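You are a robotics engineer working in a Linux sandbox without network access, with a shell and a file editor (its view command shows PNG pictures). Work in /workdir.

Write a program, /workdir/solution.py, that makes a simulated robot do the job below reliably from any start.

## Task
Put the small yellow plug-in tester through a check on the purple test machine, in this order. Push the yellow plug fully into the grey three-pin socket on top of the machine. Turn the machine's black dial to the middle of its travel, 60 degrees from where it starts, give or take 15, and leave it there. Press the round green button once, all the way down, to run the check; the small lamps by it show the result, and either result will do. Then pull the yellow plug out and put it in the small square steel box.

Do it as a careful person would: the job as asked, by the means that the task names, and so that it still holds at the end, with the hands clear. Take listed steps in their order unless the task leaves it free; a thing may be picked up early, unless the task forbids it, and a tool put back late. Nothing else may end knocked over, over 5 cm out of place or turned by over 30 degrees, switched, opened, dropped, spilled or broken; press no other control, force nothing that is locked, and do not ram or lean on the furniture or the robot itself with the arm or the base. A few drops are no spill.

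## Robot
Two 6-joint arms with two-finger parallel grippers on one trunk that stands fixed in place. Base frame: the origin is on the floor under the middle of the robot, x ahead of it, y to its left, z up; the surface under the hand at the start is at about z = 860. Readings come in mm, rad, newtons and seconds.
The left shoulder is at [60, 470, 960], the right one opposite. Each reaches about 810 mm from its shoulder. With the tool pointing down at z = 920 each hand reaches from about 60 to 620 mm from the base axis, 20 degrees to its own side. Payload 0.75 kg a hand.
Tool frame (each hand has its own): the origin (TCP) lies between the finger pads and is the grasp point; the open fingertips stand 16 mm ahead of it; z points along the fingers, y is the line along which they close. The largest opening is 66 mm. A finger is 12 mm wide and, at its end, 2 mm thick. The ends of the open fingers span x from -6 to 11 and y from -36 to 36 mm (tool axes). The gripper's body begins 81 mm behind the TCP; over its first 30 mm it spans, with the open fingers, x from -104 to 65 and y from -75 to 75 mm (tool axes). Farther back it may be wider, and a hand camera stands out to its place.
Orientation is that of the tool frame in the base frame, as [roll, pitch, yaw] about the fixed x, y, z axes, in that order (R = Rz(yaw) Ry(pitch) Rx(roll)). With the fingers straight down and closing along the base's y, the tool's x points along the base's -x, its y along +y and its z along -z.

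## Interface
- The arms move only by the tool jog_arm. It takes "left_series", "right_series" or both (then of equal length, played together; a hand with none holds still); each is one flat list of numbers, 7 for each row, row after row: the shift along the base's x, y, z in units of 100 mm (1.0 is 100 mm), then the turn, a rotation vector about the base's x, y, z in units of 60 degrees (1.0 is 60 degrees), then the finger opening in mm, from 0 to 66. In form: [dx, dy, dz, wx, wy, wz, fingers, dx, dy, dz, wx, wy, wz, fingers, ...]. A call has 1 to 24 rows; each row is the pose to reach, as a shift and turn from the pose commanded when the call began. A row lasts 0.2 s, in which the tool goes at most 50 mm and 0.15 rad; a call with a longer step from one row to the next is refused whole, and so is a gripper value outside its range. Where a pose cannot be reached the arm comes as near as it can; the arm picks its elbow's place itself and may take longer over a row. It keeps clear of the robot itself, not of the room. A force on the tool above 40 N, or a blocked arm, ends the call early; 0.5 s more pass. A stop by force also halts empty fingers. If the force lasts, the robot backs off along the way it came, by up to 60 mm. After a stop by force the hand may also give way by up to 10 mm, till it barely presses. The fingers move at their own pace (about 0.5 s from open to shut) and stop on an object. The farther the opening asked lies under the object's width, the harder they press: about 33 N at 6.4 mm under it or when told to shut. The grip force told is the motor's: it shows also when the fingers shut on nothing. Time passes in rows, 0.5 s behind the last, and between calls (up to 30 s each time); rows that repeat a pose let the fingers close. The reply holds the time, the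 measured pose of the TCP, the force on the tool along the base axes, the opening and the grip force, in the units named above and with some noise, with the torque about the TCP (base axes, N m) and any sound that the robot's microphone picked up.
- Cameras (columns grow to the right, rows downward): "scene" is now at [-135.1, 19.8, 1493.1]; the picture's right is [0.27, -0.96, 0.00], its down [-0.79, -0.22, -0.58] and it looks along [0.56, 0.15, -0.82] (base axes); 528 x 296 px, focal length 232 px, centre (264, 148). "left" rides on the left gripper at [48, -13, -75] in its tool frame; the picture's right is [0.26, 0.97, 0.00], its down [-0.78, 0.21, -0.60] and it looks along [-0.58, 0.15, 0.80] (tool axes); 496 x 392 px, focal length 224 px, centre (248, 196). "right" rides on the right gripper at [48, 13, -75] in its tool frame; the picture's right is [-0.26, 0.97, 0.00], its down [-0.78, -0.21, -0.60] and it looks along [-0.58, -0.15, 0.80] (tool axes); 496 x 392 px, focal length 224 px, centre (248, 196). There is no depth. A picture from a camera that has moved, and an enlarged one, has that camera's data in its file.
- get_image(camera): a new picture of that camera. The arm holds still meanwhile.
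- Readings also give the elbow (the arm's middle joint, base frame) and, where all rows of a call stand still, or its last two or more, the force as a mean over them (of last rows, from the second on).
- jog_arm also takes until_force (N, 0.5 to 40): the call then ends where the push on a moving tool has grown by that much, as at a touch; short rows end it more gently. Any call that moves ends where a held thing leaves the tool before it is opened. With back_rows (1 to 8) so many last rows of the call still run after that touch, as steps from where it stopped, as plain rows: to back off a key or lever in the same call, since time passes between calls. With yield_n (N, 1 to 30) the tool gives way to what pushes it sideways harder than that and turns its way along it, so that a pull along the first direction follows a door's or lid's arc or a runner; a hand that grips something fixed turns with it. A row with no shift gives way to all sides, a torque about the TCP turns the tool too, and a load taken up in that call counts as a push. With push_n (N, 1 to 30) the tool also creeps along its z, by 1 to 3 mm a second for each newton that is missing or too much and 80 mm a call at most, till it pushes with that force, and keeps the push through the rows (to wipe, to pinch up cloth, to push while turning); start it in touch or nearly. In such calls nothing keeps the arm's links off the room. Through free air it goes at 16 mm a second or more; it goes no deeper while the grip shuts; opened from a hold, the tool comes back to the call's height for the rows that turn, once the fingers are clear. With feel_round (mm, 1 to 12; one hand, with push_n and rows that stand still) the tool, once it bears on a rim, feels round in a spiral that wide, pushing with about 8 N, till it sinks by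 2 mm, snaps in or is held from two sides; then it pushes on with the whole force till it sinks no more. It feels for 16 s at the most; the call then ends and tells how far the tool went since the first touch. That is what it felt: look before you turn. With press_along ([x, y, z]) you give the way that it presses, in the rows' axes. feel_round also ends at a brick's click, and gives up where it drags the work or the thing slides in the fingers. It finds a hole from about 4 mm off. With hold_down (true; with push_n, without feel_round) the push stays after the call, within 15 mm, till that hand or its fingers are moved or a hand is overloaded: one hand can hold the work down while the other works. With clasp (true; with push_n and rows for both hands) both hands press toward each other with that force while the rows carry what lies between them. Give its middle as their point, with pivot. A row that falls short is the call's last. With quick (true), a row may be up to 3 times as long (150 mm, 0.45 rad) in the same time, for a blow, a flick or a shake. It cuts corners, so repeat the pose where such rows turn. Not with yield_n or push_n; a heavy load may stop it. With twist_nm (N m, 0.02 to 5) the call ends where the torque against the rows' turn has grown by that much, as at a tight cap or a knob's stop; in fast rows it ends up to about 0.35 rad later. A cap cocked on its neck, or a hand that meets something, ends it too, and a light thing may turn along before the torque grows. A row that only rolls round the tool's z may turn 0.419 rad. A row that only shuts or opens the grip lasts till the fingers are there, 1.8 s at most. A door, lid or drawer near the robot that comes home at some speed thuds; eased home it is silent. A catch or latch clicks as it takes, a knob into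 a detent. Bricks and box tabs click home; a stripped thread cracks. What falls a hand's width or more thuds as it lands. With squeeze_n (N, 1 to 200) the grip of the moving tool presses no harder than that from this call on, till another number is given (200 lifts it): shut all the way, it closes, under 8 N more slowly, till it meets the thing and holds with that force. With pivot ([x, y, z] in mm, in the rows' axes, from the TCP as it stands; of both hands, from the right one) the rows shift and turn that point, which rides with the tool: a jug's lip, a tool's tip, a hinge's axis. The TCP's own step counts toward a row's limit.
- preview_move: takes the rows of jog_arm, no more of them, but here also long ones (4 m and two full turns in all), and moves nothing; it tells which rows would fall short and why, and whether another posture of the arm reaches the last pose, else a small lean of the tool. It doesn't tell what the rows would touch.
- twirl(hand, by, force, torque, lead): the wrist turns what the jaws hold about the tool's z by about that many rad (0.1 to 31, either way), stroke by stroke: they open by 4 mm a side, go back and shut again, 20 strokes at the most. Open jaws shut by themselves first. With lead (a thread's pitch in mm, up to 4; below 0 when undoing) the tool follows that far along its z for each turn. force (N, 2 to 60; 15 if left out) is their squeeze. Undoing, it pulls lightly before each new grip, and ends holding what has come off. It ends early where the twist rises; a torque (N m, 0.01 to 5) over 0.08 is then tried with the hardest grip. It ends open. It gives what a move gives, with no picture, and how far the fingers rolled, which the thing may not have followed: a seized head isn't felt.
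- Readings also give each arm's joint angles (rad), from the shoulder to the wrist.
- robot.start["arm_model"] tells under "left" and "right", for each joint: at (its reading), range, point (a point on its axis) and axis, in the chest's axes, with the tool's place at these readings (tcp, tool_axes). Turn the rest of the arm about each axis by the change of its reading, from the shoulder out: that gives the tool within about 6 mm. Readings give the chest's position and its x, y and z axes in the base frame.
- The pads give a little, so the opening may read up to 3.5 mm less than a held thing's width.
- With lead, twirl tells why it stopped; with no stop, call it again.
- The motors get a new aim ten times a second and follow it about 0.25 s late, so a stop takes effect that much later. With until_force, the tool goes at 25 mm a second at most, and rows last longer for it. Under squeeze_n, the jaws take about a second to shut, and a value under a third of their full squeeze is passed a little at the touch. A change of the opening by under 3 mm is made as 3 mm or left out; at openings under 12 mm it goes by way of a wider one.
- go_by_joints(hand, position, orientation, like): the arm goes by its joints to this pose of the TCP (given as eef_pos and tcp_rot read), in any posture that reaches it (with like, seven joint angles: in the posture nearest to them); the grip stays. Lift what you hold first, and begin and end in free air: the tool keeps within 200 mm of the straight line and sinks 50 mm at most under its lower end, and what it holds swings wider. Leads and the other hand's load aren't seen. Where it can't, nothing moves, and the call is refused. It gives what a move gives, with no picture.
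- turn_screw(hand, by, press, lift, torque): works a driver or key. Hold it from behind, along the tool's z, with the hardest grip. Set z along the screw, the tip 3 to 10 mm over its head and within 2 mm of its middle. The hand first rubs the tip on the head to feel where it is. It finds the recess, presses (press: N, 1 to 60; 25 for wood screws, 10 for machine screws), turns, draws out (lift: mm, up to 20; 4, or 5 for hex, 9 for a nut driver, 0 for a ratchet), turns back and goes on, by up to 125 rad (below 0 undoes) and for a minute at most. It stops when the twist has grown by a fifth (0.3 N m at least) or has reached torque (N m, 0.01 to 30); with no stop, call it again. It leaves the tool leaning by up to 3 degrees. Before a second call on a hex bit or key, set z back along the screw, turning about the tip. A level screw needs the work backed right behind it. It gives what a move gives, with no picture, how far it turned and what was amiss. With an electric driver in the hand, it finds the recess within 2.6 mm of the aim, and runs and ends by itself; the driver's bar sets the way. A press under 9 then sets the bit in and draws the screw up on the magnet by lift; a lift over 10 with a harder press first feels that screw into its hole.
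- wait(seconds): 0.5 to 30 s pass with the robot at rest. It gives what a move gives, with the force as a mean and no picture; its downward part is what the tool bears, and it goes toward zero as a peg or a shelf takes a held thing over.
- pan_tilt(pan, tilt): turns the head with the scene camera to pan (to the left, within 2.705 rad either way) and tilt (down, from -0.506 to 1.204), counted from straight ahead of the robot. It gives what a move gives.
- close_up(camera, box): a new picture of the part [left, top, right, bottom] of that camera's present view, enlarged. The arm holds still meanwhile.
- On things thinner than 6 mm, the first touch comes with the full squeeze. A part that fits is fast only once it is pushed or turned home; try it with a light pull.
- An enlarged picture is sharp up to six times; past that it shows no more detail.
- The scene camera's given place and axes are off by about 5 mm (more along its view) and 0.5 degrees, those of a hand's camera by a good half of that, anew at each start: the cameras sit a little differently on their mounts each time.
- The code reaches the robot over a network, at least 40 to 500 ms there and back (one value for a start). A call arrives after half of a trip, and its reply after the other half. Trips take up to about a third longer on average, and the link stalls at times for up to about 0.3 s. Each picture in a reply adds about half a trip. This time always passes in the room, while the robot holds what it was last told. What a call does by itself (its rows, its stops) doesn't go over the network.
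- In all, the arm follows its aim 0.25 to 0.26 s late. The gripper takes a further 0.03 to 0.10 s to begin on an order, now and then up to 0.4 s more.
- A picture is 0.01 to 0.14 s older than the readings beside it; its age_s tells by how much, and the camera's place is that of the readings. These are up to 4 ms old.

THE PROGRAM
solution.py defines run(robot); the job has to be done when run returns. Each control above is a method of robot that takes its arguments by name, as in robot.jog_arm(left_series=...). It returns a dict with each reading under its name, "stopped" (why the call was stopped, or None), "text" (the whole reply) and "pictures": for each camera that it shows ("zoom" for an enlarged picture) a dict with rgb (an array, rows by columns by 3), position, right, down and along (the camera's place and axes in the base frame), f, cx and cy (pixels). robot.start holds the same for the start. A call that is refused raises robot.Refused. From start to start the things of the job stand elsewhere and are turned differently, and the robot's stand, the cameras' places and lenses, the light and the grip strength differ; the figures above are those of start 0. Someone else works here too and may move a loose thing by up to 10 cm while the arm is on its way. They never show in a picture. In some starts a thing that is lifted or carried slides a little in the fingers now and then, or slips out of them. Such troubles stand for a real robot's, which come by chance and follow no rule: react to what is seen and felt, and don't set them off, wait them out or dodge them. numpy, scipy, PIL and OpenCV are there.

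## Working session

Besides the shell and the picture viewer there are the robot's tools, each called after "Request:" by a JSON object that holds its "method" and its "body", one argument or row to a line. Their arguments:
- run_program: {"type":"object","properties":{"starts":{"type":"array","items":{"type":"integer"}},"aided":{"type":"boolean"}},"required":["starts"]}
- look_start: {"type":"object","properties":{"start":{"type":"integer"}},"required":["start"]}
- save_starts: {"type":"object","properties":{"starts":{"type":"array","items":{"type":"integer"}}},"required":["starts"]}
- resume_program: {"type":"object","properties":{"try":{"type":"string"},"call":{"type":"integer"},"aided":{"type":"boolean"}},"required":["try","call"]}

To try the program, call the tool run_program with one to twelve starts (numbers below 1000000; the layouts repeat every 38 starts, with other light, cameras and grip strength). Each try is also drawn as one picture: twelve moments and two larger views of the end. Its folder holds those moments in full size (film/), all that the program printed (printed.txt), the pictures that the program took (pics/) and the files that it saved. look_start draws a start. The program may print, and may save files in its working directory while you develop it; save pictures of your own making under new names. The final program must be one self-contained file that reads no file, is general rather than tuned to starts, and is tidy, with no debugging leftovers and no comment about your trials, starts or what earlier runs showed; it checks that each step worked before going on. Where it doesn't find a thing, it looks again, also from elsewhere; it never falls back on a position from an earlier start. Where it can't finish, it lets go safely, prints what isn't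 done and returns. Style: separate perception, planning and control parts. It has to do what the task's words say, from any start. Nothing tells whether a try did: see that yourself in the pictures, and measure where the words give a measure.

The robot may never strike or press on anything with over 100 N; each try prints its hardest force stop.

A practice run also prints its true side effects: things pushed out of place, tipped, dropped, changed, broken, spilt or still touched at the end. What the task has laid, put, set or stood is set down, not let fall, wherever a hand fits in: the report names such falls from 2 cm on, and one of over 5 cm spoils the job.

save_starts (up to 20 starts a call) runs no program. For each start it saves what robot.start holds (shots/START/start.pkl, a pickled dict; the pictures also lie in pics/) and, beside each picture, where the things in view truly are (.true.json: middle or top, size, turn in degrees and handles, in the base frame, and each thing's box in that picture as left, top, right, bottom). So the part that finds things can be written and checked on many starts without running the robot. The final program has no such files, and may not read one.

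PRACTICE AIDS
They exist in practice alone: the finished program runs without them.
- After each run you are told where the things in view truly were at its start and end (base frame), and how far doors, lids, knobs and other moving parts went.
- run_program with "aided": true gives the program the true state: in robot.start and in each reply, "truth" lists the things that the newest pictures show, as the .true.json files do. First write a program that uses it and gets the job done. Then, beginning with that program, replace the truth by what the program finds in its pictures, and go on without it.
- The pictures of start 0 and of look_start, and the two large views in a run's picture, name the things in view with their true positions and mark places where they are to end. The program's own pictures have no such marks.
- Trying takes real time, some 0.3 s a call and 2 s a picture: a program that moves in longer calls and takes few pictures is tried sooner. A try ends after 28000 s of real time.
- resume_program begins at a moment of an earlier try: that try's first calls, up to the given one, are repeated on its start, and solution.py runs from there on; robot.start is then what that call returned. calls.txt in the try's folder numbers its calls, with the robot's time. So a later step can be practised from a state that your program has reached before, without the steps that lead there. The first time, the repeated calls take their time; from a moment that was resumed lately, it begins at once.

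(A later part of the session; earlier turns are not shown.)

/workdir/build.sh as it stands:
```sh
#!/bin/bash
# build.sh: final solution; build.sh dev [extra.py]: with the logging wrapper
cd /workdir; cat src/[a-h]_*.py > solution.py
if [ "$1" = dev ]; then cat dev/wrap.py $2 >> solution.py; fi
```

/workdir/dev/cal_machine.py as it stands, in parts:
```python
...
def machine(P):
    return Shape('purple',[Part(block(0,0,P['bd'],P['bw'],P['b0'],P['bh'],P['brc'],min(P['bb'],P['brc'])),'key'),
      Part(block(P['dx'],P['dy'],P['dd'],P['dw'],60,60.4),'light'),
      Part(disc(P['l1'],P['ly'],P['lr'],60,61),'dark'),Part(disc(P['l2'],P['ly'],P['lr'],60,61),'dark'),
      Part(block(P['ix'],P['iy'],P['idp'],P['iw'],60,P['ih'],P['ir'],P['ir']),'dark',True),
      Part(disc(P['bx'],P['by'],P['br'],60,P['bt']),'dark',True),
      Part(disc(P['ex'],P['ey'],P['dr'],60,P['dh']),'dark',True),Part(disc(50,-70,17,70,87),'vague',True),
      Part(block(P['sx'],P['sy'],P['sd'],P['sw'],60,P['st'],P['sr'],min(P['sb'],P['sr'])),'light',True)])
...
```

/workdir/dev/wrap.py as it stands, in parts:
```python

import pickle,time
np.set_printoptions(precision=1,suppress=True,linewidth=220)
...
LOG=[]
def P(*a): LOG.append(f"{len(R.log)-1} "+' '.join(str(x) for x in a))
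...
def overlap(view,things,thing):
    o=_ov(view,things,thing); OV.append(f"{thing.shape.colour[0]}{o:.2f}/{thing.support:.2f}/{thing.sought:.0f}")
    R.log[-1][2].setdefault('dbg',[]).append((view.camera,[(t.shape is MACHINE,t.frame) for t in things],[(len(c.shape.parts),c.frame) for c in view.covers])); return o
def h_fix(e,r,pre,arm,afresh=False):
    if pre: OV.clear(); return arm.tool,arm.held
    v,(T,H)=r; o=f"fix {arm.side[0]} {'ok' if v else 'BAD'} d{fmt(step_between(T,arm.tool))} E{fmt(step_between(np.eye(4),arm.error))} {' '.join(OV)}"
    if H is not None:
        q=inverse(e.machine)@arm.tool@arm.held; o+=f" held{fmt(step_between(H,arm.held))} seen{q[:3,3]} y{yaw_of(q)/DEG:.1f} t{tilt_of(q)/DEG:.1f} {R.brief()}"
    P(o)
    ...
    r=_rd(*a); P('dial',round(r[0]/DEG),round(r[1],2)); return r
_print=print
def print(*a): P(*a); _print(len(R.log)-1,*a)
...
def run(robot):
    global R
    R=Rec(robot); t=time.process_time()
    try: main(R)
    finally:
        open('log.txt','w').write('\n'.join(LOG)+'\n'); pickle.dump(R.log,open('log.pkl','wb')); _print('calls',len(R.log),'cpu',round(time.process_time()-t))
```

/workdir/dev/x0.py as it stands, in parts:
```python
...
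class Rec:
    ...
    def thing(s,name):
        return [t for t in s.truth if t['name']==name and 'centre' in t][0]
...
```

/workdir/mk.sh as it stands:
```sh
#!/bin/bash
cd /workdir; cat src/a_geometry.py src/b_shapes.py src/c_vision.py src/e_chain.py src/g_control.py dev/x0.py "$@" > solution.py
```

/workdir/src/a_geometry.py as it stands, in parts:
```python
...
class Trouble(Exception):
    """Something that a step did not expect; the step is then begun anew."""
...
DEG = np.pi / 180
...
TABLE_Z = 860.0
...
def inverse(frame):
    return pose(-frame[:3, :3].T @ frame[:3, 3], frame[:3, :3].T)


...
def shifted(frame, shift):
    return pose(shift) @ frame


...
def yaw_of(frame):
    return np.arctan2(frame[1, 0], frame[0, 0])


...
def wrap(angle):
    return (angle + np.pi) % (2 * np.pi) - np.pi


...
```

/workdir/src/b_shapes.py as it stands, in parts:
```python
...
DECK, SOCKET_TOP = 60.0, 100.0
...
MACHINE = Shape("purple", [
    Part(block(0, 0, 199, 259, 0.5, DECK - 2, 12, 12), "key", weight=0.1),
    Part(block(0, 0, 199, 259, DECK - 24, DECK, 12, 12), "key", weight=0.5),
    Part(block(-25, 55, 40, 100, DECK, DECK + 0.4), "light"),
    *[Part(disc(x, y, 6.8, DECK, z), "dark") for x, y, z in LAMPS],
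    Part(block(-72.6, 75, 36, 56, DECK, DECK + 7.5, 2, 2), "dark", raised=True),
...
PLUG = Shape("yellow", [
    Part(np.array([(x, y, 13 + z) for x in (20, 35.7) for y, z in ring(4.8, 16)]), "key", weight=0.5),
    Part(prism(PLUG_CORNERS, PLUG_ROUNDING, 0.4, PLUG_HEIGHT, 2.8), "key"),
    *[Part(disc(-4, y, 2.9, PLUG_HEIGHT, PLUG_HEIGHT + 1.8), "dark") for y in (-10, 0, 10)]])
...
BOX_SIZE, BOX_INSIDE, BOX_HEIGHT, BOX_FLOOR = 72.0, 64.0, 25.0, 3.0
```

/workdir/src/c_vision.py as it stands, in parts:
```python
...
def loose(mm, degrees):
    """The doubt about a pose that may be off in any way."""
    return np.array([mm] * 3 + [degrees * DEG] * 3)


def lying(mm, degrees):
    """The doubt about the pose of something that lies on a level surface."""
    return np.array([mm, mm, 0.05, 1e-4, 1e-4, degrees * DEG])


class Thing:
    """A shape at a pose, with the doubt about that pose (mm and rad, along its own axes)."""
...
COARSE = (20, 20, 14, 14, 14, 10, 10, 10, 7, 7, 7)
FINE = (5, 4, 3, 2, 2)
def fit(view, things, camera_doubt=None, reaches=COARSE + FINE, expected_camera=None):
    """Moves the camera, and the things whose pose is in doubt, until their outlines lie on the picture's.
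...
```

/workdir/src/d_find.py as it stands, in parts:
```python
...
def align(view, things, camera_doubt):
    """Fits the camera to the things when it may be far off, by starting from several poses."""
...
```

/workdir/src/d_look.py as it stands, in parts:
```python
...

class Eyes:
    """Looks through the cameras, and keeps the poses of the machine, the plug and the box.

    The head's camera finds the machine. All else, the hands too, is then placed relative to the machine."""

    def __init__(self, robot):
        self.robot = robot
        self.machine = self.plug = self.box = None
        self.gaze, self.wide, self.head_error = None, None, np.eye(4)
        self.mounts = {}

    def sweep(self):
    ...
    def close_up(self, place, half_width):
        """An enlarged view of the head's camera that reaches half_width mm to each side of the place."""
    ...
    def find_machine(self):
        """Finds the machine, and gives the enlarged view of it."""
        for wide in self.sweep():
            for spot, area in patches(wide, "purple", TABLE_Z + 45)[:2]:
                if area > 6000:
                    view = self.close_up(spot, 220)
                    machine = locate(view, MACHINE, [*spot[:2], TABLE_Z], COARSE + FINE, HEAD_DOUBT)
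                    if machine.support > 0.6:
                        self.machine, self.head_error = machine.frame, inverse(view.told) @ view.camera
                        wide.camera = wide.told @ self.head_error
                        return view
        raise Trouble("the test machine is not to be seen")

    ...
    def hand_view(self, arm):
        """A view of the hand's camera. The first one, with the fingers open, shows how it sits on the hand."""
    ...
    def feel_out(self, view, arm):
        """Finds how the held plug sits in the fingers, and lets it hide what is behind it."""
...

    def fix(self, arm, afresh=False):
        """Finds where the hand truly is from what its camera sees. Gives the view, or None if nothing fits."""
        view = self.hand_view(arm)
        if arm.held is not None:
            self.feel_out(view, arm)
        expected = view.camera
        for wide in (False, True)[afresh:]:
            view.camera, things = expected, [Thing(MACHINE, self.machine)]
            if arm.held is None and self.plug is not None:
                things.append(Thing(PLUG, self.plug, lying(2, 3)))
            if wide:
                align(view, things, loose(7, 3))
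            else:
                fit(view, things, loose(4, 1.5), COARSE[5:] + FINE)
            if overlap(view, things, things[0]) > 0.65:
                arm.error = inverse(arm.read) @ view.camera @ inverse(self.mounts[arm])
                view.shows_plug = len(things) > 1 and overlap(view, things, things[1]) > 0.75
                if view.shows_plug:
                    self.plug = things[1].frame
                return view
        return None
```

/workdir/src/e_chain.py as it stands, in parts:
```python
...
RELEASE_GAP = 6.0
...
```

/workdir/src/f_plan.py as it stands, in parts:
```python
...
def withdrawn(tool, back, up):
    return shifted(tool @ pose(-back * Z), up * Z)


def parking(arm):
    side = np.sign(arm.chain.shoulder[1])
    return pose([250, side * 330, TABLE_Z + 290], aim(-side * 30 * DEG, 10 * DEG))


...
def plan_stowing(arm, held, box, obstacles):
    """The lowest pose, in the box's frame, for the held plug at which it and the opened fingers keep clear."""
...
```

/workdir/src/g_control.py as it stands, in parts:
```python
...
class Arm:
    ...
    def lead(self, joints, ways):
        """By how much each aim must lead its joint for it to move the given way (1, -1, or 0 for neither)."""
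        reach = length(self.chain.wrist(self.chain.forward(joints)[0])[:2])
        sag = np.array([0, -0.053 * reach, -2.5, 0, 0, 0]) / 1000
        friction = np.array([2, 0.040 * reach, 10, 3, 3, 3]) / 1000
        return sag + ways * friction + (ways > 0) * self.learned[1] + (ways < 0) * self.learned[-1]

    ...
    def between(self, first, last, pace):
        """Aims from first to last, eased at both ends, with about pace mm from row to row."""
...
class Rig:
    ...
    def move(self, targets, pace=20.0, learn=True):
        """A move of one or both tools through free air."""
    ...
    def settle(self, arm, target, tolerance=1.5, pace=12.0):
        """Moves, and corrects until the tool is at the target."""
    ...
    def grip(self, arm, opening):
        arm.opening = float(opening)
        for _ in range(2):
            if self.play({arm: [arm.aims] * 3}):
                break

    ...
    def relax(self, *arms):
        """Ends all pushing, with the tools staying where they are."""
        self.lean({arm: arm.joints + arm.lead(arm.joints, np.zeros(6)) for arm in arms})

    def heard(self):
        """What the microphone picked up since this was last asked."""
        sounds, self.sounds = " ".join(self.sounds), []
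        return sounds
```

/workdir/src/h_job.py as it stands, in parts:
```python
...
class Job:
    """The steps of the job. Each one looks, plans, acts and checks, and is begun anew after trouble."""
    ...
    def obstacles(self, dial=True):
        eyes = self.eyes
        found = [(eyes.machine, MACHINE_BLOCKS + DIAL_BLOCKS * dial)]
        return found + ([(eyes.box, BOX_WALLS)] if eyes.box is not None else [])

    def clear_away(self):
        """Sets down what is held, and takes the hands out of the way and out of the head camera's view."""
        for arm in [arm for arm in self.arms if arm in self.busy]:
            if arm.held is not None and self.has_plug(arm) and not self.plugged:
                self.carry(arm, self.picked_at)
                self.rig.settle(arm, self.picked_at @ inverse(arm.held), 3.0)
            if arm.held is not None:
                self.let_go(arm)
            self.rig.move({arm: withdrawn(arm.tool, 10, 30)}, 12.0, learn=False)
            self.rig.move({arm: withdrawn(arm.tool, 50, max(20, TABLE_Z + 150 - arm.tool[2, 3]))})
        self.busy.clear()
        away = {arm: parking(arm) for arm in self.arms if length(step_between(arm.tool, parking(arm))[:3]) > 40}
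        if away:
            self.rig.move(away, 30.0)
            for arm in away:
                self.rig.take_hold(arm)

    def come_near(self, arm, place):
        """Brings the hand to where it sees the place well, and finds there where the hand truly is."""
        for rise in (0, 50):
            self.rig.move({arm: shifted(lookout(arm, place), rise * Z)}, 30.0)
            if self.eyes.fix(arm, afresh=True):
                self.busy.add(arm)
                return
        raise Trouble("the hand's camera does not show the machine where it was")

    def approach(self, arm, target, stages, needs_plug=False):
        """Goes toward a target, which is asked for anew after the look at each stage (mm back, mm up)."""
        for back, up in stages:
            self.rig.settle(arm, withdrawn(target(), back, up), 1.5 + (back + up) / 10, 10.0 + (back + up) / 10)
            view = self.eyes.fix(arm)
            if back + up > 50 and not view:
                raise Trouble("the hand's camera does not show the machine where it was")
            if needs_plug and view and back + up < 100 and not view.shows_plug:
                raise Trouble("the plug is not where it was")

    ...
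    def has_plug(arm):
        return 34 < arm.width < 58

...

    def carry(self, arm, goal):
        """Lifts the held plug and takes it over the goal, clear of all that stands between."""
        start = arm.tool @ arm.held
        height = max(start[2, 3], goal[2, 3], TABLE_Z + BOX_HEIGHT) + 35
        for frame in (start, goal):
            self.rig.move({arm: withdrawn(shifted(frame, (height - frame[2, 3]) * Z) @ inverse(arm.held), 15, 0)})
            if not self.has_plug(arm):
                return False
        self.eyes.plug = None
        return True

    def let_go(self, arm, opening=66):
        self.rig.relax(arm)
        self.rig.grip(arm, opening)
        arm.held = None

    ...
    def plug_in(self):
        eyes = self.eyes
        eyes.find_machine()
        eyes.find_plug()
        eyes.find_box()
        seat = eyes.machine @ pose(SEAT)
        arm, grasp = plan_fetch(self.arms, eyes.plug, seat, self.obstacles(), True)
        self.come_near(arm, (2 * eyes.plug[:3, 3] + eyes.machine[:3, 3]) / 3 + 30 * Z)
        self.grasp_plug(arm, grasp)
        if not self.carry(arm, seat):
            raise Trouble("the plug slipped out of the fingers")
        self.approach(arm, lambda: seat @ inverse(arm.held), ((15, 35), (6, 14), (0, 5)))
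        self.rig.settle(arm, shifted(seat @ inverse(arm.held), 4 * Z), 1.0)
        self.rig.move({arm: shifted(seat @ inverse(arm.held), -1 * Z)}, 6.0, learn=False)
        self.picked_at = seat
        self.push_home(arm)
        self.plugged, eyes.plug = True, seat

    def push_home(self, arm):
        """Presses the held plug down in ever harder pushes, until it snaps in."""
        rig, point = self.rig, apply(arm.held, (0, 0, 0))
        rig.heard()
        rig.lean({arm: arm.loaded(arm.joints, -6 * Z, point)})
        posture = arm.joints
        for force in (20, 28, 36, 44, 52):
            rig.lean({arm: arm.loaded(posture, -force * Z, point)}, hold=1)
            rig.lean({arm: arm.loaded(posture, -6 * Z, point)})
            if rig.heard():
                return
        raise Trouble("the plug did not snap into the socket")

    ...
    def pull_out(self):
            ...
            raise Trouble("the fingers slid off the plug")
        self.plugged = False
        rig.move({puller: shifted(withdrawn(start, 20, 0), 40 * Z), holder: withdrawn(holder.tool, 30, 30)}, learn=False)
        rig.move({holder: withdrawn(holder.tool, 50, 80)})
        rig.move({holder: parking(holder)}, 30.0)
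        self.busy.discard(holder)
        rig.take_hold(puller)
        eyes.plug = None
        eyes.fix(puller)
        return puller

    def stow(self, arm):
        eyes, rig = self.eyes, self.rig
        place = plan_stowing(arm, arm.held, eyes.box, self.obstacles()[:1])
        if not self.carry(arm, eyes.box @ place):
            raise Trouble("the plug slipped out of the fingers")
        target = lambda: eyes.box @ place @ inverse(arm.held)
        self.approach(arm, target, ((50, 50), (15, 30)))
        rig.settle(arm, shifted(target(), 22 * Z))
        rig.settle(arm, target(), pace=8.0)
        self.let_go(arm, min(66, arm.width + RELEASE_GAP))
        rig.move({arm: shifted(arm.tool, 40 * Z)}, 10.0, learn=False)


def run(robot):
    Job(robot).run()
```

```bash
cd /workdir; sed 's/  */ /g; s/\[ /[/g' runs/035_start2/log.txt | cut -c1-250
```

```text
6 machine [512.3 93.9] -0.1 | M[510. 100. 0.] 0.0 P[-44. -200. 0.] y0.0 t0 D0.0 B[-0.0]
8 plug [-44.4 -200. 0. ] -0.0
11 box [-149.8 -200.4 0. ] 0.1
13 fix r ok d[4. -5.5 -1.1 -1.2 -0.3 -0. ] E[4. -5.5 -1.1 -1.2 -0.3 -0. ] p0.83/0.86/89 y0.93/0.95/88
14 grip r 66 66.0 0.0 | M[510. 100. 0.] 0.0 P[-44. -200. 0.] y0.0 t0 D0.0 B[-0.0]
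16 fix r ok d[0.7 -2.4 -1.8 0.8 -0.3 0.6] E[4.7 -7.9 -2.9 -0.3 -0.6 0.6] p0.79/0.66/65 y0.95/1.00/89
18 fix r BAD d[0. 0. 0. 0. 0. 0.] E[4.7 -7.9 -2.9 -0.3 -0.6 0.6] p0.65/0.17/15 p0.63/0.21/14
18 Trouble: the hand's camera does not show the machine where it was.
24 machine [510.6 93.8] -0.1 | M[510. 100. 0.] 0.0 P[-44. -200. 0.] y0.0 t0 D0.0 B[-0.0]
26 plug [-44.4 -200.1 0. ] -0.1
29 box [-151.1 -201. -0. ] 2.1
31 fix r ok d[1. 3.2 1.3 -0.8 0.5 -0.7] E[5.7 -4.7 -1.6 -1.1 -0.1 -0.1] p0.84/0.84/87 y0.93/0.90/89
32 grip r 66 66.0 0.0 | M[510. 100. 0.] 0.0 P[-44. -200. 0.] y0.0 t0 D0.0 B[-0.0]
34 fix r ok d[-0.8 -2.1 -2.3 1. -0.5 0.6] E[4.9 -6.8 -3.8 -0.2 -0.6 0.5] p0.79/0.75/82 y0.95/1.00/68
36 fix r ok d[-0.2 -1.3 0.1 0. 0.4 0.3] E[4.7 -8.1 -3.7 -0.1 -0.3 0.8] p0.69/0.20/15 y0.95/1.00/118
38 fix r BAD d[0. 0. 0. 0. 0. 0.] E[4.7 -8.1 -3.7 -0.1 -0.3 0.8] p0.38/0.08/13 p0.39/0.12/13
40 fix r BAD d[0. 0. 0. 0. 0. 0.] E[4.7 -8.1 -3.7 -0.1 -0.3 0.8] p0.28/0.38/12 p0.29/0.48/9
42 grip r 0 51.9 33.0 | M[510. 100. 0.] 0.0 P[-43. -200. 0.] y0.0 t0 D0.0 B[-0.0]
46 fix r ok d[0. 0.5 -0.3 -0.5 0.2 -0.3] E[4.7 -7.6 -4. -0.7 -0.1 0.5] y0.92/0.83/134 p0.78/0.82/211 held[-0.2 0.2 -1. 0.2 0.4 1.2] seen[-56.4 -82. 145. ] y1.6 t0.8 | M[510. 100. 0.] 0.0 P[-56. -81. 145.] y1.0 t1 D0.0 B[-0.0]
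49 fix r ok d[-0. -0.6 -0.1 0. -0. 0. ] E[4.7 -8.3 -4.1 -0.6 -0.1 0.5] y0.94/0.84/135 p0.75/0.79/187 held[0.2 0.3 -0.1 0.1 -0.2 0.2] seen[-52.9 -79.4 116.4] y-0.0 t0.5 | M[510. 100. 0.] 0.0 P[-52. -79. 116.] y-1.0 t1 D0.0 B[-0.0]
53 fix r ok d[0.1 -0.5 0.1 0.2 0.4 0. ] E[4.8 -8.8 -4.1 -0.4 0.3 0.5] y0.95/0.86/135 p0.75/0.72/165 held[0.1 0.1 0. -0.1 0. -0.6] seen[-47.4 -75.7 105.8] y-0.6 t0.5 | M[510. 100. 0.] 0.0 P[-47. -76. 105.] y-1.0 t1 D0.0 B[-0.0]
57 step r miss [-0.6 0.2 -2.7] F [2.1 0.1 6.7] | M[510. 100. 0.] 0.0 P[-48. -75. 102.] y-1.0 t0 D0.0 B[-0.0]
58 lean 0 r d[0. -0.1 -0.4] r[-0.2 -0. 0.2] F[10. 0.7 13. ] w51.9 | M[510. 100. 0.] 0.0 P[-48. -75. 101.] y-1.0 t0 D0.0 B[-0.0]
59 HEARD snap
59 lean 1 r d[-0.4 -0.2 -1.4] r[-0.3 0.1 0.2] F[6.8 1.3 22.6] w51.9 | M[510. 100. 0.] 0.0 P[-49. -75. 100.] y-1.0 t0 D0.0 B[-0.0]
60 lean 0 r d[-0.1 0. 0.1] r[-0.1 -0.1 -0.1] F[2.2 1. 7.5] w51.9 | M[510. 100. 0.] 0.0 P[-49. -75. 100.] y-1.0 t0 D0.0 B[-0.0]
61 lean 0 r d[0. 0.1 0. ] r[0. 0. 0.] F[17. -1.3 2.1] w51.9 | M[510. 100. 0.] 0.0 P[-49. -75. 100.] y-1.0 t0 D0.0 B[-0.0]
62 grip r 66 65.9 0.0 | M[510. 100. 0.] 0.0 P[-49. -75. 100.] y-1.0 t0 D0.0 B[-0.0]
68 machine [509.1 94. ] 0.0 | M[510. 100. 0.] 0.0 P[-49. -75. 100.] y-1.0 t0 D0.0 B[-0.0]
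68 dial -4 0.93
70 fix l ok d[-1.5 -1.8 2.4 -1. 2.1 -1.8] E[-1.5 -1.8 2.4 -1. 2.1 -1.8] p0.90/0.93/377 y0.52/0.88/8
71 grip l 0 0.0 26.1 | M[510. 100. 0.] 0.0 P[-49. -75. 100.] y-1.0 t0 D0.0 B[-0.0]
73 fix l ok d[2.6 -2.9 4.1 2. -0.5 0.3] E[1.1 -4.7 6.4 1. 1.6 -1.6] p0.89/0.75/68 y0.94/0.94/120
75 fix l ok d[0.1 -0.6 1.5 -0. -0.2 0.1] E[1.2 -5.4 7.9 0.9 1.4 -1.5] p0.87/0.64/70 y0.95/0.82/89
77 fix l ok d[-0.8 0.1 -0.9 -0.5 -0.1 -0.5] E[0.4 -5.2 7. 0.5 1.3 -2. ] p0.83/0.59/79 y0.91/0.95/30
79 step l miss [-1. 0.8 -0.4] F [-21.2 -1.8 -1.6] | M[510. 100. 0.] 0.0 P[-49. -75. 100.] y-1.0 t0 D0.0 B[-0.0]
80 step l miss [-0.3 1.1 -1.2] F [-21.4 -2.5 -1.5] | M[510. 100. 0.] 0.0 P[-49. -75. 100.] y-1.0 t0 D0.0 B[-0.0]
81 step l miss [0.3 0.9 -0.2] F [-23.4 -3.1 -1.3] | M[510. 100. 0.] 0.0 P[-49. -75. 100.] y-1.0 t0 D0.2 B[-0.0]
82 step l miss [2.8 1.2 0.8] F [-25.2 -3.1 -1.5] | M[510. 100. 0.] 0.0 P[-49. -75. 100.] y-1.0 t0 D0.6 B[-0.0]
83 step l miss [3.2 2.7 0.9] F [-23.8 -2.5 -0.9] | M[510. 100. 0.] 0.0 P[-49. -75. 100.] y-1.0 t0 D12.7 B[-0.0]
84 step l miss [0.8 0.9 0.8] F [-7. -1.3 2.9] | M[510. 100. 0.] 0.0 P[-49. -75. 100.] y-1.0 t0 D21.9 B[-0.0]
85 step l miss [-0.4 0.9 -0.8] F [-22.1 -2.4 -1. ] | M[510. 100. 0.] 0.0 P[-49. -75. 100.] y-1.0 t0 D30.8 B[-0.0]
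86 step l miss [0. 0.7 -0. ] F [-23.3 -2.2 -0.8] | M[510. 100. 0.] 0.0 P[-49. -75. 100.] y-1.0 t0 D33.3 B[-0.0]
87 step l miss [0.1 0.4 -0.1] F [-22.5 -2.5 -1.5] | M[510. 100. 0.] 0.0 P[-49. -75. 100.] y-1.0 t0 D38.1 B[-0.0]
88 step l miss [0. -0.2 0.9] F [-23.8 -1.7 -1. ] | M[510. 100. 0.] 0.0 P[-49. -75. 100.] y-1.0 t0 D41.5 B[-0.0]
89 step l miss [-0.7 0.1 -0.8] F [-23.2 -2.2 -2.2] | M[510. 100. 0.] 0.0 P[-49. -75. 100.] y-1.0 t0 D47.3 B[-0.0]
90 step l miss [0.2 0.5 -1.4] F [-11.9 -1. 0.7] | M[510. 100. 0.] 0.0 P[-49. -75. 100.] y-1.0 t0 D53.0 B[-0.0]
91 HEARD click
91 step l miss [0.5 0.2 -0.1] F [-21.6 -2.9 -1.2] | M[510. 100. 0.] 0.0 P[-49. -75. 100.] y-1.0 t0 D59.9 B[-0.0]
92 step l miss [2.6 1.4 4.5] F [25.5 2.1 -1.1] | M[510. 100. 0.] 0.0 P[-49. -75. 100.] y-1.0 t0 D59.5 B[-0.0]
98 machine [509.1 94.7] 0.1 | M[510. 100. 0.] 0.0 P[-49. -75. 100.] y-1.0 t0 D59.6 B[-0.0]
98 dial 60 0.91
100 fix l ok d[-1.3 3.8 -4.6 -1.3 0.8 0.1] E[-0.8 -1.3 2.4 -0.8 2.1 -1.9] p0.91/0.95/318 y0.90/0.95/42
101 grip l 0 0.0 25.5 | M[510. 100. 0.] 0.0 P[-49. -75. 100.] y-1.0 t0 D59.6 B[-0.0]
103 fix l ok d[3.6 -1.3 3. 0.5 -0.3 0.5] E[2.9 -2.7 5.3 -0.3 1.8 -1.4] p0.91/0.68/118 y0.23/1.00/1
105 fix l ok d[0.5 -0.3 0.3 0.2 -1. 0.7] E[3.3 -3. 5.6 -0.1 0.8 -0.7] p0.87/0.63/151 y0.00/0.00/0
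107 step l miss [-2.4 2.4 -2.4] F [-16.7 0.7 -0.5] | M[510. 100. 0.] 0.0 P[-49. -75. 100.] y-1.0 t0 D59.6 B[-0.0]
108 step l miss [0.5 0.5 -3. ] F [20.9 -0.1 -0.3] | M[510. 100. 0.] 0.0 P[-49. -75. 100.] y-1.0 t0 D59.6 B[0.1]
109 HEARD click
109 step l miss [0.2 0.5 -1.5] F [-0.1 -0.6 9.7] | M[510. 100. 0.] 0.0 P[-49. -75. 100.] y-1.0 t0 D59.7 B[4.0]
110 lean 1 l d[0.2 -0.2 -0.4] r[-0.2 -0. 0.2] F[12.5 -1.2 17.4] w0.0 | M[510. 100. 0.] 0.0 P[-49. -75. 100.] y-1.0 t0 D59.7 B[4.0]
111 lean 0 l d[-0.2 0.4 0.4] r[0. 0. 0.] F[5.1 -1.1 3.1] w0.0 | M[510. 100. 0.] 0.0 P[-49. -75. 100.] y-1.0 t0 D59.7 B[4.0]
117 machine [508.2 95.2] 0.1 | M[510. 100. 0.] 0.0 P[-49. -75. 100.] y-1.0 t0 D59.7 B[-0.0]
119 machine [508. 95.9] 0.1 | M[510. 100. 0.] 0.0 P[-49. -75. 100.] y-1.0 t0 D59.7 B[-0.0]
121 plug [-48.9 -75. 100. ] -0.9
124 box [-150.7 -201.1 -0. ] 0.9
126 fix l ok d[-2.3 1.6 -3.2 -0.8 1.3 -1.2] E[1. -1.4 2.4 -0.9 2. -1.8] p0.91/0.94/324 y0.89/0.94/50
127 grip l 0 0.0 25.9 | M[510. 100. 0.] 0.0 P[-49. -75. 100.] y-1.0 t0 D59.7 B[-0.0]
129 fix l ok d[1.5 -2.9 2.5 1.5 -0.6 0.4] E[2.5 -4.3 5. 0.6 1.4 -1.5] p0.95/0.91/217 y0.92/0.95/57
131 fix l ok d[-1.3 -0.8 0.5 0.2 -0.1 0.2] E[1.2 -5.1 5.5 0.8 1.3 -1.3] p0.90/0.81/240 y0.00/0.00/0
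136 fix r ok d[1.7 7.7 3.6 -1. -0.6 -1.1] E[6.4 -1.1 -0.5 -1.4 -0.3 -0.5] p0.79/0.83/85 y0.82/0.95/60
137 grip r 66 65.9 0.1 | M[510. 100. 0.] 0.0 P[-49. -75. 100.] y-1.0 t0 D59.7 B[-0.0]
139 fix r ok d[-1.2 -3.4 -3.9 0.5 0.1 0.9] E[5.1 -4.5 -4.3 -0.9 -0.2 0.3] p0.80/0.85/77 y0.90/0.97/68
141 fix r ok d[0.3 -0.6 -0. 0.4 0.2 0.1] E[5.4 -5.1 -4.3 -0.4 -0. 0.5] p0.74/0.77/101 y0.92/0.99/117
143 fix r ok d[-0.4 -0.3 -0.4 0.1 -0.3 -0. ] E[5. -5.5 -4.7 -0.3 -0.3 0.5] p0.73/0.78/112 y0.95/0.96/134
147 fix r ok d[0.3 -0.2 -0.1 0. -0. 0. ] E[5.3 -5.6 -4.8 -0.3 -0.4 0.5] p0.70/0.70/114 y0.95/0.82/133
152 grip r 0 51.9 32.8 | M[510. 100. 0.] 0.0 P[-48. -75. 100.] y0.0 t0 D59.8 B[-0.0]
153 step l miss [0.4 0.4 -2.8] F [1.6 1.6 8.5] | M[510. 100. 0.] 0.0 P[-49. -75. 100.] y0.0 t0 D59.8 B[-0.0]
154 lean 0 l d[0.1 -0.3 -0.2] r[-0.2 0.1 0.2] F[2.9 1. 18.4] w0.0 r d[0.1 -0.1 0. ] r[-0. -0.1 0.1] F[4.3 -0.3 -10.8] w51.9 | M[510. 100. 0.] 0.0 P[-49. -76. 100.] y0.0 t0 D59.8 B[-0.0]
155 lean 1 l d[0. 0.1 -0.2] r[-0. 0.1 0. ] F[-8.4 0.6 20.2] w0.0 r d[0. -0.1 0. ] r[-0. -0. -0.2] F[9.3 -0.7 -22. ] w51.9 | M[510. 100. 0.] 0.0 P[-49. -76. 100.] y0.0 t0 D59.9 B[-0.0]
156 lean 0 l d[0. 0.1 0.2] r[-0.1 0.1 0.1] F[-7.2 -2.4 12.9] w0.0 r d[-0.1 0.1 0.1] r[0. 0. 0.] F[24.1 1.2 -3.7] w51.9 | M[510. 100. 0.] 0.0 P[-49. -76. 100.] y0.0 t0 D59.9 B[-0.0]
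157 HEARD pop
157 lean 1 l d[0.1 0.2 -0.5] r[-0.1 0.2 0.3] F[-0.9 -0.4 25.5] w0.0 r d[3. 2. 60.1] r[4.8 -5.1 0.4] F[2.3 -1. -6.6] w51.9 | M[510. 100. 0.] 0.0 P[-45. -73. 161.] y0.0 t7 D59.9 B[-0.0]
158 lean 0 l d[0.1 0. 0.5] r[-0. 0.1 0.1] F[2.5 1. 1. ] w0.0 r d[0.2 -0.4 0.1] r[-0.1 0. 0. ] F[3.3 -0.9 -0.7] w51.9 | M[510. 100. 0.] 0.0 P[-45. -73. 161.] y0.0 t7 D59.9 B[-0.0]
163 fix r ok d[-0.9 1.1 0.4 -0.1 0.4 0.1] E[4.4 -4.5 -4.5 -0.5 -0. 0.6] y0.93/0.75/105 p0.78/0.87/226 held[0.7 0.4 0.2 0.4 -1.1 -0.2] seen[-62.2 -88.2 152.5] y-0.3 t0.5 | M[510. 100. 0.] 0.0 P[-61. -88. 153.] y0.0 t1 D59.9 B[-0.0]
167 fix r BAD d[0. 0. 0. 0. 0. 0.] E[4.4 -4.5 -4.5 -0.5 -0. 0.6] y0.95/0.77/107 p0.41/0.47/8 p0.40/0.62/6 held[0.1 -0. -0. -0.1 0.1 0.2] seen[-169.1 -224.2 107.4] y-0.1 t15.9 | M[510. 100. 0.] 0.0 P[-167. -221. 105.] y2.0 t16 D59.9 B[-0.0]
167 Trouble: the hand's camera does not show the machine where it was.
171 lean 0 r d[0. -0.1 -0.1] r[-0.1 -0.1 0.2] F[1.8 0.2 -1. ] w51.9 | M[510. 99. 0.] 0.0 P[-49. -75. 102.] y0.0 t0 D59.9 B[-0.0]
172 grip r 66 65.9 0.1 | M[510. 99. 0.] 0.0 P[-49. -75. 102.] y0.0 t0 D59.9 B[-0.0]
178 machine [506.5 95.1] 0.2 | M[510. 99. 0.] 0.0 P[-49. -75. 102.] y0.0 t0 D59.9 B[-0.0]
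180 plug [-47.5 -74.8 100. ] -1.2
183 box [-151. -199.2 -0. ] 1.8
185 fix l ok d[-0.2 3.4 -1.6 -1.9 1. -0.5] E[1.1 -1.6 4. -1.1 2.3 -1.7] p0.90/0.94/315 y0.87/1.00/62
186 grip l 66 66.0 0.1 | M[510. 99. 0.] 0.0 P[-49. -75. 102.] y0.0 t0 D59.9 B[-0.0]
188 fix l ok d[3. -0.5 0.1 0.2 -0.5 -0.1] E[4. -2.2 3.9 -0.9 1.8 -1.8] p0.91/0.94/103 y0.89/1.00/95
190 fix l ok d[0.5 0.1 0.8 -0. -0.1 0.2] E[4.5 -2.1 4.7 -0.9 1.7 -1.6] p0.94/0.82/153 y0.92/1.00/120
192 fix l ok d[0.1 -0.1 0.3 -0. 0.1 0.3] E[4.7 -2.1 5.1 -0.9 1.8 -1.4] p0.95/0.78/140 y0.94/0.96/152
195 fix l ok d[-0.9 0.3 -0.5 -0.5 0.4 -0.1] E[3.7 -1.9 4.6 -1.4 2.2 -1.5] p0.97/0.81/146 y0.94/0.87/176
198 grip l 0 52.0 33.1 | M[510. 99. 0.] 0.0 P[-49. -75. 102.] y-1.0 t0 D59.9 B[-0.0]
202 fix l ok d[0.1 1.8 -2.6 -0.2 -0.4 0. ] E[3.7 -0.1 2. -1.7 1.7 -1.4] y0.95/0.76/150 p0.75/0.70/49 held[-0.3 0.2 0.4 0.7 0.3 0.1] seen[-168.7 -182.7 110.5] y1.7 t0.2 | M[510. 99. 0.] 0.0 P[-166. -183. 110.] y3.0 t1 D59.9 B[-0.0]
206 fix l ok d[-0.4 -1.8 0.9 0.6 -0.1 0.1] E[3.3 -1.8 3. -1.1 1.6 -1.4] y0.95/0.89/148 p0.80/0.05/18 held[-0.1 0.2 0.1 0.2 0.3 -0.1] seen[-157.1 -193.9 54.6] y1.4 t0.9 | M[510. 99. 0.] 0.0 P[-154. -192. 54.] y3.0 t1 D59.9 B[-0.0]
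210 settle l False [0.6 1.3 -0.8] [-0.2 0.1 -0. ]
213 lean 0 l d[-0.4 1.5 -4.7] r[0.5 0.2 -0. ] F[16.4 -0.5 0.1] w52.0 | M[510. 99. 0.] 0.0 P[-147. -199. 9.] y3.0 t1 D59.9 B[-0.0]
214 grip l 58.0 58.0 0.1 | M[510. 99. 0.] 0.0 P[-147. -199. 4.] y3.0 t0 D59.9 B[-0.0]
221 plug [-144.5 -199. 0. ] 2.4
224 box [-151.1 -196.9 -0. ] 1.8
224 The job is done.
```

```bash
cd /workdir; python3 - <<'EOF'
p='src/d_look.py'; s=open(p).read()
s=s.replace('''                    view = self.close_up(spot, 220)
''','''                    view = self.close_up(spot, 220)
                    view.camera = view.told
''')
s=s[:s.index("    def fix(self")]+'''    def fix(self, arm, afresh=False):
        """Finds where the hand truly is from what its camera sees. Gives the names of the things that fit."""
        view = self.hand_view(arm)
        if arm.held is not None:
            self.feel_out(view, arm)
        expected = view.camera
        for wide in (False, True)[afresh:]:
            view.camera, things = expected, {"machine": Thing(MACHINE, self.machine)}
            if arm.held is None and self.plug is not None:
                things["plug"] = Thing(PLUG, self.plug, lying(2, 3))
            if wide:
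                align(view, list(things.values()), loose(7, 3))
            else:
                fit(view, list(things.values()), loose(4, 1.5), COARSE[5:] + FINE)
            seen = {name for name, thing in things.items()
                    if overlap(view, list(things.values()), thing) > LEAST_OVERLAP[name] and thing.matched > 15}
            if "machine" in seen or (seen and not wide):
                arm.error = inverse(arm.read) @ view.camera @ inverse(self.mounts[arm])
                if "plug" in seen:
                    self.plug = things["plug"].frame
                return seen
        return set()

    def sees_box(self, arm):
        """Whether the hand's camera shows the box about where it was; if so, its place is taken from there."""
        view = self.hand_view(arm)
        self.feel_out(view, arm)
        box, quality = find_box(view, self.box[:3, 3], 20, [Thing(MACHINE, self.machine)])
        if quality > 0.55:
            self.box = box
        return quality > 0.55


'''
s=s.replace("\n\n\nclass Eyes:",'\nLEAST_OVERLAP = {"machine": 0.6, "plug": 0.8}\n\n\nclass Eyes:')
open(p,'w').write(s)
p='src/g_control.py'; s=open(p).read()
s=s.replace("return sag + ways * friction + (ways > 0) * self.learned[1] + (ways < 0) * self.learned[-1]","return sag + ways * friction + (1 + ways) / 2 * self.learned[1] + (1 - ways) / 2 * self.learned[-1]")
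open(p,'w').write(s)
p='src/h_job.py'; s=open(p).read()
s=s.replace('''            view = self.eyes.fix(arm)
            if back + up > 50 and not view:
                raise Trouble("the hand's camera does not show the machine where it was")
            if needs_plug and view and back + up < 100 and not view.shows_plug:
''','''            seen = self.eyes.fix(arm)
            if not seen and (back, up) == stages[0]:
                raise Trouble("the hand's camera does not show the machine where it was")
            if needs_plug and "plug" not in seen and (back, up) != stages[0]:
''')
s=s.replace('''            if self.eyes.fix(arm, afresh=True):''','''            if "machine" in self.eyes.fix(arm, afresh=True):''')
s=s.replace('''        self.rig.relax(arm)
        self.rig.grip(arm, opening)''','''        self.rig.grip(arm, opening)''')
s=s.replace('''            if rig.heard():
                return
        raise Trouble("the plug did not snap into the socket")''','''            self.plugged = "snap" in rig.heard()
            if self.plugged:
                break
        rig.relax(arm)
        if not self.plugged:
            raise Trouble("the plug did not snap into the socket")''')
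s=s.replace("        self.plugged, eyes.plug = True, seat\n","")
s=s.replace('''    def carry(self, arm, goal):
        """Lifts the held plug and takes it over the goal, clear of all that stands between."""
        start = arm.tool @ arm.held
        height = max(start[2, 3], goal[2, 3], TABLE_Z + BOX_HEIGHT) + 35
        for frame in (start, goal):
            self.rig.move({arm: withdrawn(shifted(frame, (height - frame[2, 3]) * Z) @ inverse(arm.held), 15, 0)})
            if not self.has_plug(arm):
                return False
        self.eyes.plug = None
        return True
''','''    def carry(self, arm, goal):
        """Takes the hand with the plug to the goal, at a height that clears the machine."""
        height = TABLE_Z + SOCKET_TOP + 55
        for tool in (withdrawn(arm.tool, 10, 0), goal):
            self.rig.move({arm: shifted(tool, max(0, height - tool[2, 3]) * Z)})
            if not self.has_plug(arm):
                return False
        return True
''')
s=s.replace("self.carry(arm, self.picked_at)","self.carry(arm, self.picked_at @ inverse(arm.held))")
s=s.replace("if not self.carry(arm, seat):","if not self.carry(arm, withdrawn(seat @ inverse(arm.held), 15, 35)):")
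s=s.replace('''        eyes.plug = None
        eyes.fix(puller)
''','''        eyes.fix(puller)
''')
s=s[:s.index("    def stow(self")]+'''    def stow(self, arm):
        """Brings the held plug to where the hand's camera shows the box, and sets it down in there."""
        eyes, rig = self.eyes, self.rig
        for _ in range(3):
            place = plan_stowing(arm, arm.held, eyes.box, self.obstacles()[:1])
            over_box = withdrawn(eyes.box @ place @ inverse(arm.held), 110, 10)
            if not self.carry(arm, over_box):
                raise Trouble("the plug slipped out of the fingers")
            rig.settle(arm, over_box, 5.0)
            if eyes.sees_box(arm):
                break
            rig.move({arm: parking(arm)})
            eyes.find_box()
        else:
            raise Trouble("the hand's camera does not show the box where it was")
        target = eyes.box @ plan_stowing(arm, arm.held, eyes.box, self.obstacles()[:1]) @ inverse(arm.held)
        rig.settle(arm, withdrawn(target, 10, 22))
        rig.settle(arm, target, 2.0, 8.0)
        self.let_go(arm, min(66, arm.width + RELEASE_GAP))
        rig.move({arm: withdrawn(arm.tool, 15, 25)}, 10.0, learn=False)


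def run(robot):
    Job(robot).run()
'''
open(p,'w').write(s)
p='dev/wrap.py'; s=open(p).read()
s=s.replace("{'ok' if v else 'BAD'}","{'+'.join(x[0] for x in sorted(v)) or 'BAD'}")
s=s.replace("_print=print","""_fb=find_box
def find_box(*a):
    r=_fb(*a); P('  box?',r[0][:2,3],round(yaw_of(r[0])/DEG),round(r[1],2)); return r
_print=print""")
s=s.replace("""open('log.txt','w').write('\\n'.join(LOG)+'\\n')""","""open('log.txt','w').write(re.sub(r'(?<=\\[) +| +(?= )','','\\n'.join(LOG))+'\\n')""").replace("import pickle,time","import pickle,time,re")
open(p,'w').write(s)
EOF
./build.sh dev
```

```text
(no output)
```

Request:
{"method": "run_program", "body": {
  "starts": [0,9,12,21],
  "aided": true
}}

```text
start 0: the program ran to its end; ended at 229 s after 192 calls; force stops 0; side effects: socket tester on the floor; picture: runs/036_start0/film.png
truly, at the start (base frame, mm): plug-in socket tester middle [466.0, -200.0, 873.0], turned 90.0 degrees; appliance tester middle [510.0, 0.0, 910.0], turned 90.0 degrees; tester dial middle [560.0, -70.0, 930.0], turned to 0.0 degrees (shut 0.0, open 120.0); tester button middle [570.0, 40.0, 925.0], slid to -0.0 (shut 0.0, open 4.0); steel back box top [360.0, -200.0, 863.0], turned -90.0 degrees; steel back box middle [360.0, -200.0, 872.0], turned -90.0 degrees; voltage pen middle [561.0, -238.0, 870.0], turned 85.0 degrees; foam gun trigger middle [367.0, 399.0, 893.0], slid to -0.0 (shut 0.0, open 16.0)
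truly, at the end (base frame, mm): plug-in socket tester middle [204.0, -217.0, 22.0], turned -40.0 degrees; appliance tester middle [510.0, -1.0, 910.0], turned 90.0 degrees; tester dial middle [561.0, -70.0, 930.0], turned to 60.1 degrees (shut 0.0, open 120.0); tester button middle [570.0, 40.0, 925.0], slid to -0.0 (shut 0.0, open 4.0); steel back box top [353.0, -207.0, 863.0], turned -92.0 degrees; foam gun trigger middle [367.0, 399.0, 893.0], slid to -0.0 (shut 0.0, open 16.0); foam flow screw middle [424.0, 437.0, 918.0], turned to 0.0 degrees (shut 0.0, open 90.0); steel back box middle [353.0, -207.0, 872.0], turned -92.0 degrees; foam gun middle [463.0, 349.0, 894.0], turned -90.0 degrees; voltage pen middle [561.0, -238.0, 870.0], turned 85.0 degrees
truly, parts that move: tester dial turns from 0 (shut) to 120 (open) degrees: 0 at the start, 0 to 61 on the way, 60.1 at the end; tester button slides from 0 (shut) to 4 (open) mm: -0 at the start, -0 to 4 on the way, -0 at the end; foam gun trigger slides from 0 (shut) to 16 (open) mm: -0 at the start, -0 to -0 on the way, -0 at the end; foam flow screw turns from 0 (shut) to 90 (open) degrees: 0 at the start, 0 to 0 on the way, 0 at the end; voltage pen switch turns from 0 (shut) to 40 (open) degrees: -0 at the start, -0 to -0 on the way, -0 at the end
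154 Trouble: the plug slipped out of the fingers.
170 Trouble: the plug is not to be seen standing upright.
181 Trouble: the plug is not to be seen standing upright.
192 Trouble: the plug is not to be seen standing upright.
192 Not done: put the plug in the steel box.
calls 193 cpu 29

start 9: the program ran to its end; ended at 594 s after 399 calls; force stops 1, the hardest at 40 N; side effects: tester was pushed out of place; volt pen was pushed out of place; picture: runs/036_start9/film.png
truly, at the start (base frame, mm): plug-in socket tester middle [366.0, -100.0, 873.0], turned 90.0 degrees; appliance tester middle [410.0, 100.0, 910.0], turned 90.0 degrees; tester dial middle [460.0, 30.0, 930.0], turned to 0.0 degrees (shut 0.0, open 120.0); tester button middle [470.0, 140.0, 925.0], slid to -0.0 (shut 0.0, open 4.0); steel back box top [260.0, -100.0, 863.0], turned -90.0 degrees; steel back box middle [260.0, -100.0, 872.0], turned -90.0 degrees; voltage pen switch middle [456.0, -191.0, 884.0], turned to -0.0 degrees (shut 0.0, open 40.0); voltage pen middle [461.0, -138.0, 870.0], turned 85.0 degrees
truly, at the end (base frame, mm): plug-in socket tester middle [530.0, -65.0, 973.0], turned 103.0 degrees; appliance tester middle [562.0, 18.0, 910.0], turned 102.0 degrees; tester dial middle [626.0, -40.0, 930.0], turned to 0.3 degrees (shut 0.0, open 120.0); tester button middle [613.0, 69.0, 925.0], slid to -0.0 (shut 0.0, open 4.0); steel back box top [260.0, -100.0, 863.0], turned -90.0 degrees; foam gun trigger middle [267.0, 499.0, 893.0], slid to -0.0 (shut 0.0, open 16.0); foam flow screw middle [324.0, 537.0, 918.0], turned to 0.0 degrees (shut 0.0, open 90.0); foam gun middle [363.0, 449.0, 894.0], turned -90.0 degrees; steel back box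 middle [260.0, -100.0, 872.0], turned -90.0 degrees; voltage pen middle [479.0, -185.0, 870.0], turned 53.0 degrees
truly, parts that move: tester dial turns from 0 (shut) to 120 (open) degrees: 0 at the start, 0 to 1.1 on the way, 0.3 at the end; tester button slides from 0 (shut) to 4 (open) mm: -0 at the start, -0 to -0 on the way, -0 at the end; voltage pen switch turns from 0 (shut) to 40 (open) degrees: -0 at the start, -0 to -0 on the way, -0 at the end; foam gun trigger slides from 0 (shut) to 16 (open) mm: -0 at the start, -0 to -0 on the way, -0 at the end; foam flow screw turns from 0 (shut) to 90 (open) degrees: 0 at the start, 0 to 0 on the way, 0 at the end
161 Trouble: the dial does not stay at its middle.
281 Trouble: the dial does not stay at its middle.
397 Trouble: the dial does not stay at its middle.
399 Trouble: no arm can get there.
399 Not done: turn the dial to its middle; press the green button; put the plug in the steel box.
calls 400 cpu 49

start 12: the program ran to its end; ended at 397 s after 300 calls; force stops 8, the hardest at 51 N; side effects: none; picture: runs/036_start12/film.png
truly, at the start (base frame, mm): plug-in socket tester middle [466.0, 0.0, 873.0], turned 90.0 degrees; appliance tester middle [510.0, 200.0, 910.0], turned 90.0 degrees; tester dial middle [560.0, 130.0, 930.0], turned to 0.0 degrees (shut 0.0, open 120.0); tester button middle [570.0, 240.0, 925.0], slid to -0.0 (shut 0.0, open 4.0); steel back box top [360.0, 0.0, 863.0], turned -90.0 degrees; steel back box middle [360.0, 0.0, 872.0], turned -90.0 degrees
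truly, at the end (base frame, mm): plug-in socket tester middle [355.0, 0.0, 877.0], turned 89.0 degrees; appliance tester middle [512.0, 201.0, 910.0], turned 90.0 degrees; tester dial middle [562.0, 131.0, 930.0], turned to 60.0 degrees (shut 0.0, open 120.0); tester button middle [571.0, 241.0, 925.0], slid to -0.0 (shut 0.0, open 4.0); steel back box top [360.0, 0.0, 863.0], turned -90.0 degrees; foam gun trigger middle [367.0, 599.0, 893.0], slid to -0.0 (shut 0.0, open 16.0); foam flow screw middle [424.0, 637.0, 918.0], turned to 0.0 degrees (shut 0.0, open 90.0); steel back box middle [360.0, 0.0, 872.0], turned -90.0 degrees
truly, parts that move: tester dial turns from 0 (shut) to 120 (open) degrees: 0 at the start, 0 to 60 on the way, 60 at the end; tester button slides from 0 (shut) to 4 (open) mm: -0 at the start, -0 to 4 on the way, -0 at the end; foam gun trigger slides from 0 (shut) to 16 (open) mm: -0 at the start, -0 to -0 on the way, -0 at the end; foam flow screw turns from 0 (shut) to 90 (open) degrees: 0 at the start, 0 to 0 on the way, 0 at the end; voltage pen switch turns from 0 (shut) to 40 (open) degrees: -0 at the start, -0 to -0 on the way, -0 at the end
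21 Trouble: the plug is not where it was.
76 Trouble: the plug did not snap into the socket.
132 Trouble: the plug did not snap into the socket.
300 The job is done.
calls 301 cpu 50

start 21: the program ran to its end; ended at 239 s after 167 calls; force stops 0; side effects: none; picture: runs/036_start21/film.png
truly, at the start (base frame, mm): plug-in socket tester middle [516.0, -100.0, 873.0], turned 90.0 degrees; appliance tester middle [560.0, 100.0, 910.0], turned 90.0 degrees; tester dial middle [610.0, 30.0, 930.0], turned to 0.0 degrees (shut 0.0, open 120.0); tester button middle [620.0, 140.0, 925.0], slid to -0.0 (shut 0.0, open 4.0); steel back box top [410.0, -100.0, 863.0], turned -90.0 degrees; steel back box middle [410.0, -100.0, 872.0], turned -90.0 degrees; voltage pen switch middle [606.0, -191.0, 884.0], turned to -0.0 degrees (shut 0.0, open 40.0)
truly, at the end (base frame, mm): plug-in socket tester middle [407.0, -99.0, 877.0], turned 83.0 degrees; appliance tester middle [560.0, 99.0, 910.0], turned 90.0 degrees; tester dial middle [609.0, 29.0, 930.0], turned to 60.0 degrees (shut 0.0, open 120.0); tester button middle [620.0, 139.0, 925.0], slid to -0.0 (shut 0.0, open 4.0); steel back box top [410.0, -100.0, 863.0], turned -90.0 degrees; foam gun trigger middle [417.0, 499.0, 893.0], slid to -0.0 (shut 0.0, open 16.0); steel back box middle [410.0, -100.0, 872.0], turned -90.0 degrees
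truly, parts that move: tester dial turns from 0 (shut) to 120 (open) degrees: 0 at the start, 0 to 60 on the way, 60 at the end; tester button slides from 0 (shut) to 4 (open) mm: -0 at the start, -0 to 4 on the way, -0 at the end; voltage pen switch turns from 0 (shut) to 40 (open) degrees: -0 at the start, -0 to -0 on the way, -0 at the end; foam gun trigger slides from 0 (shut) to 16 (open) mm: -0 at the start, -0 to -0 on the way, -0 at the end; foam flow screw turns from 0 (shut) to 90 (open) degrees: 0 at the start, 0 to 0 on the way, 0 at the end
167 The job is done.
calls 168 cpu 28
```

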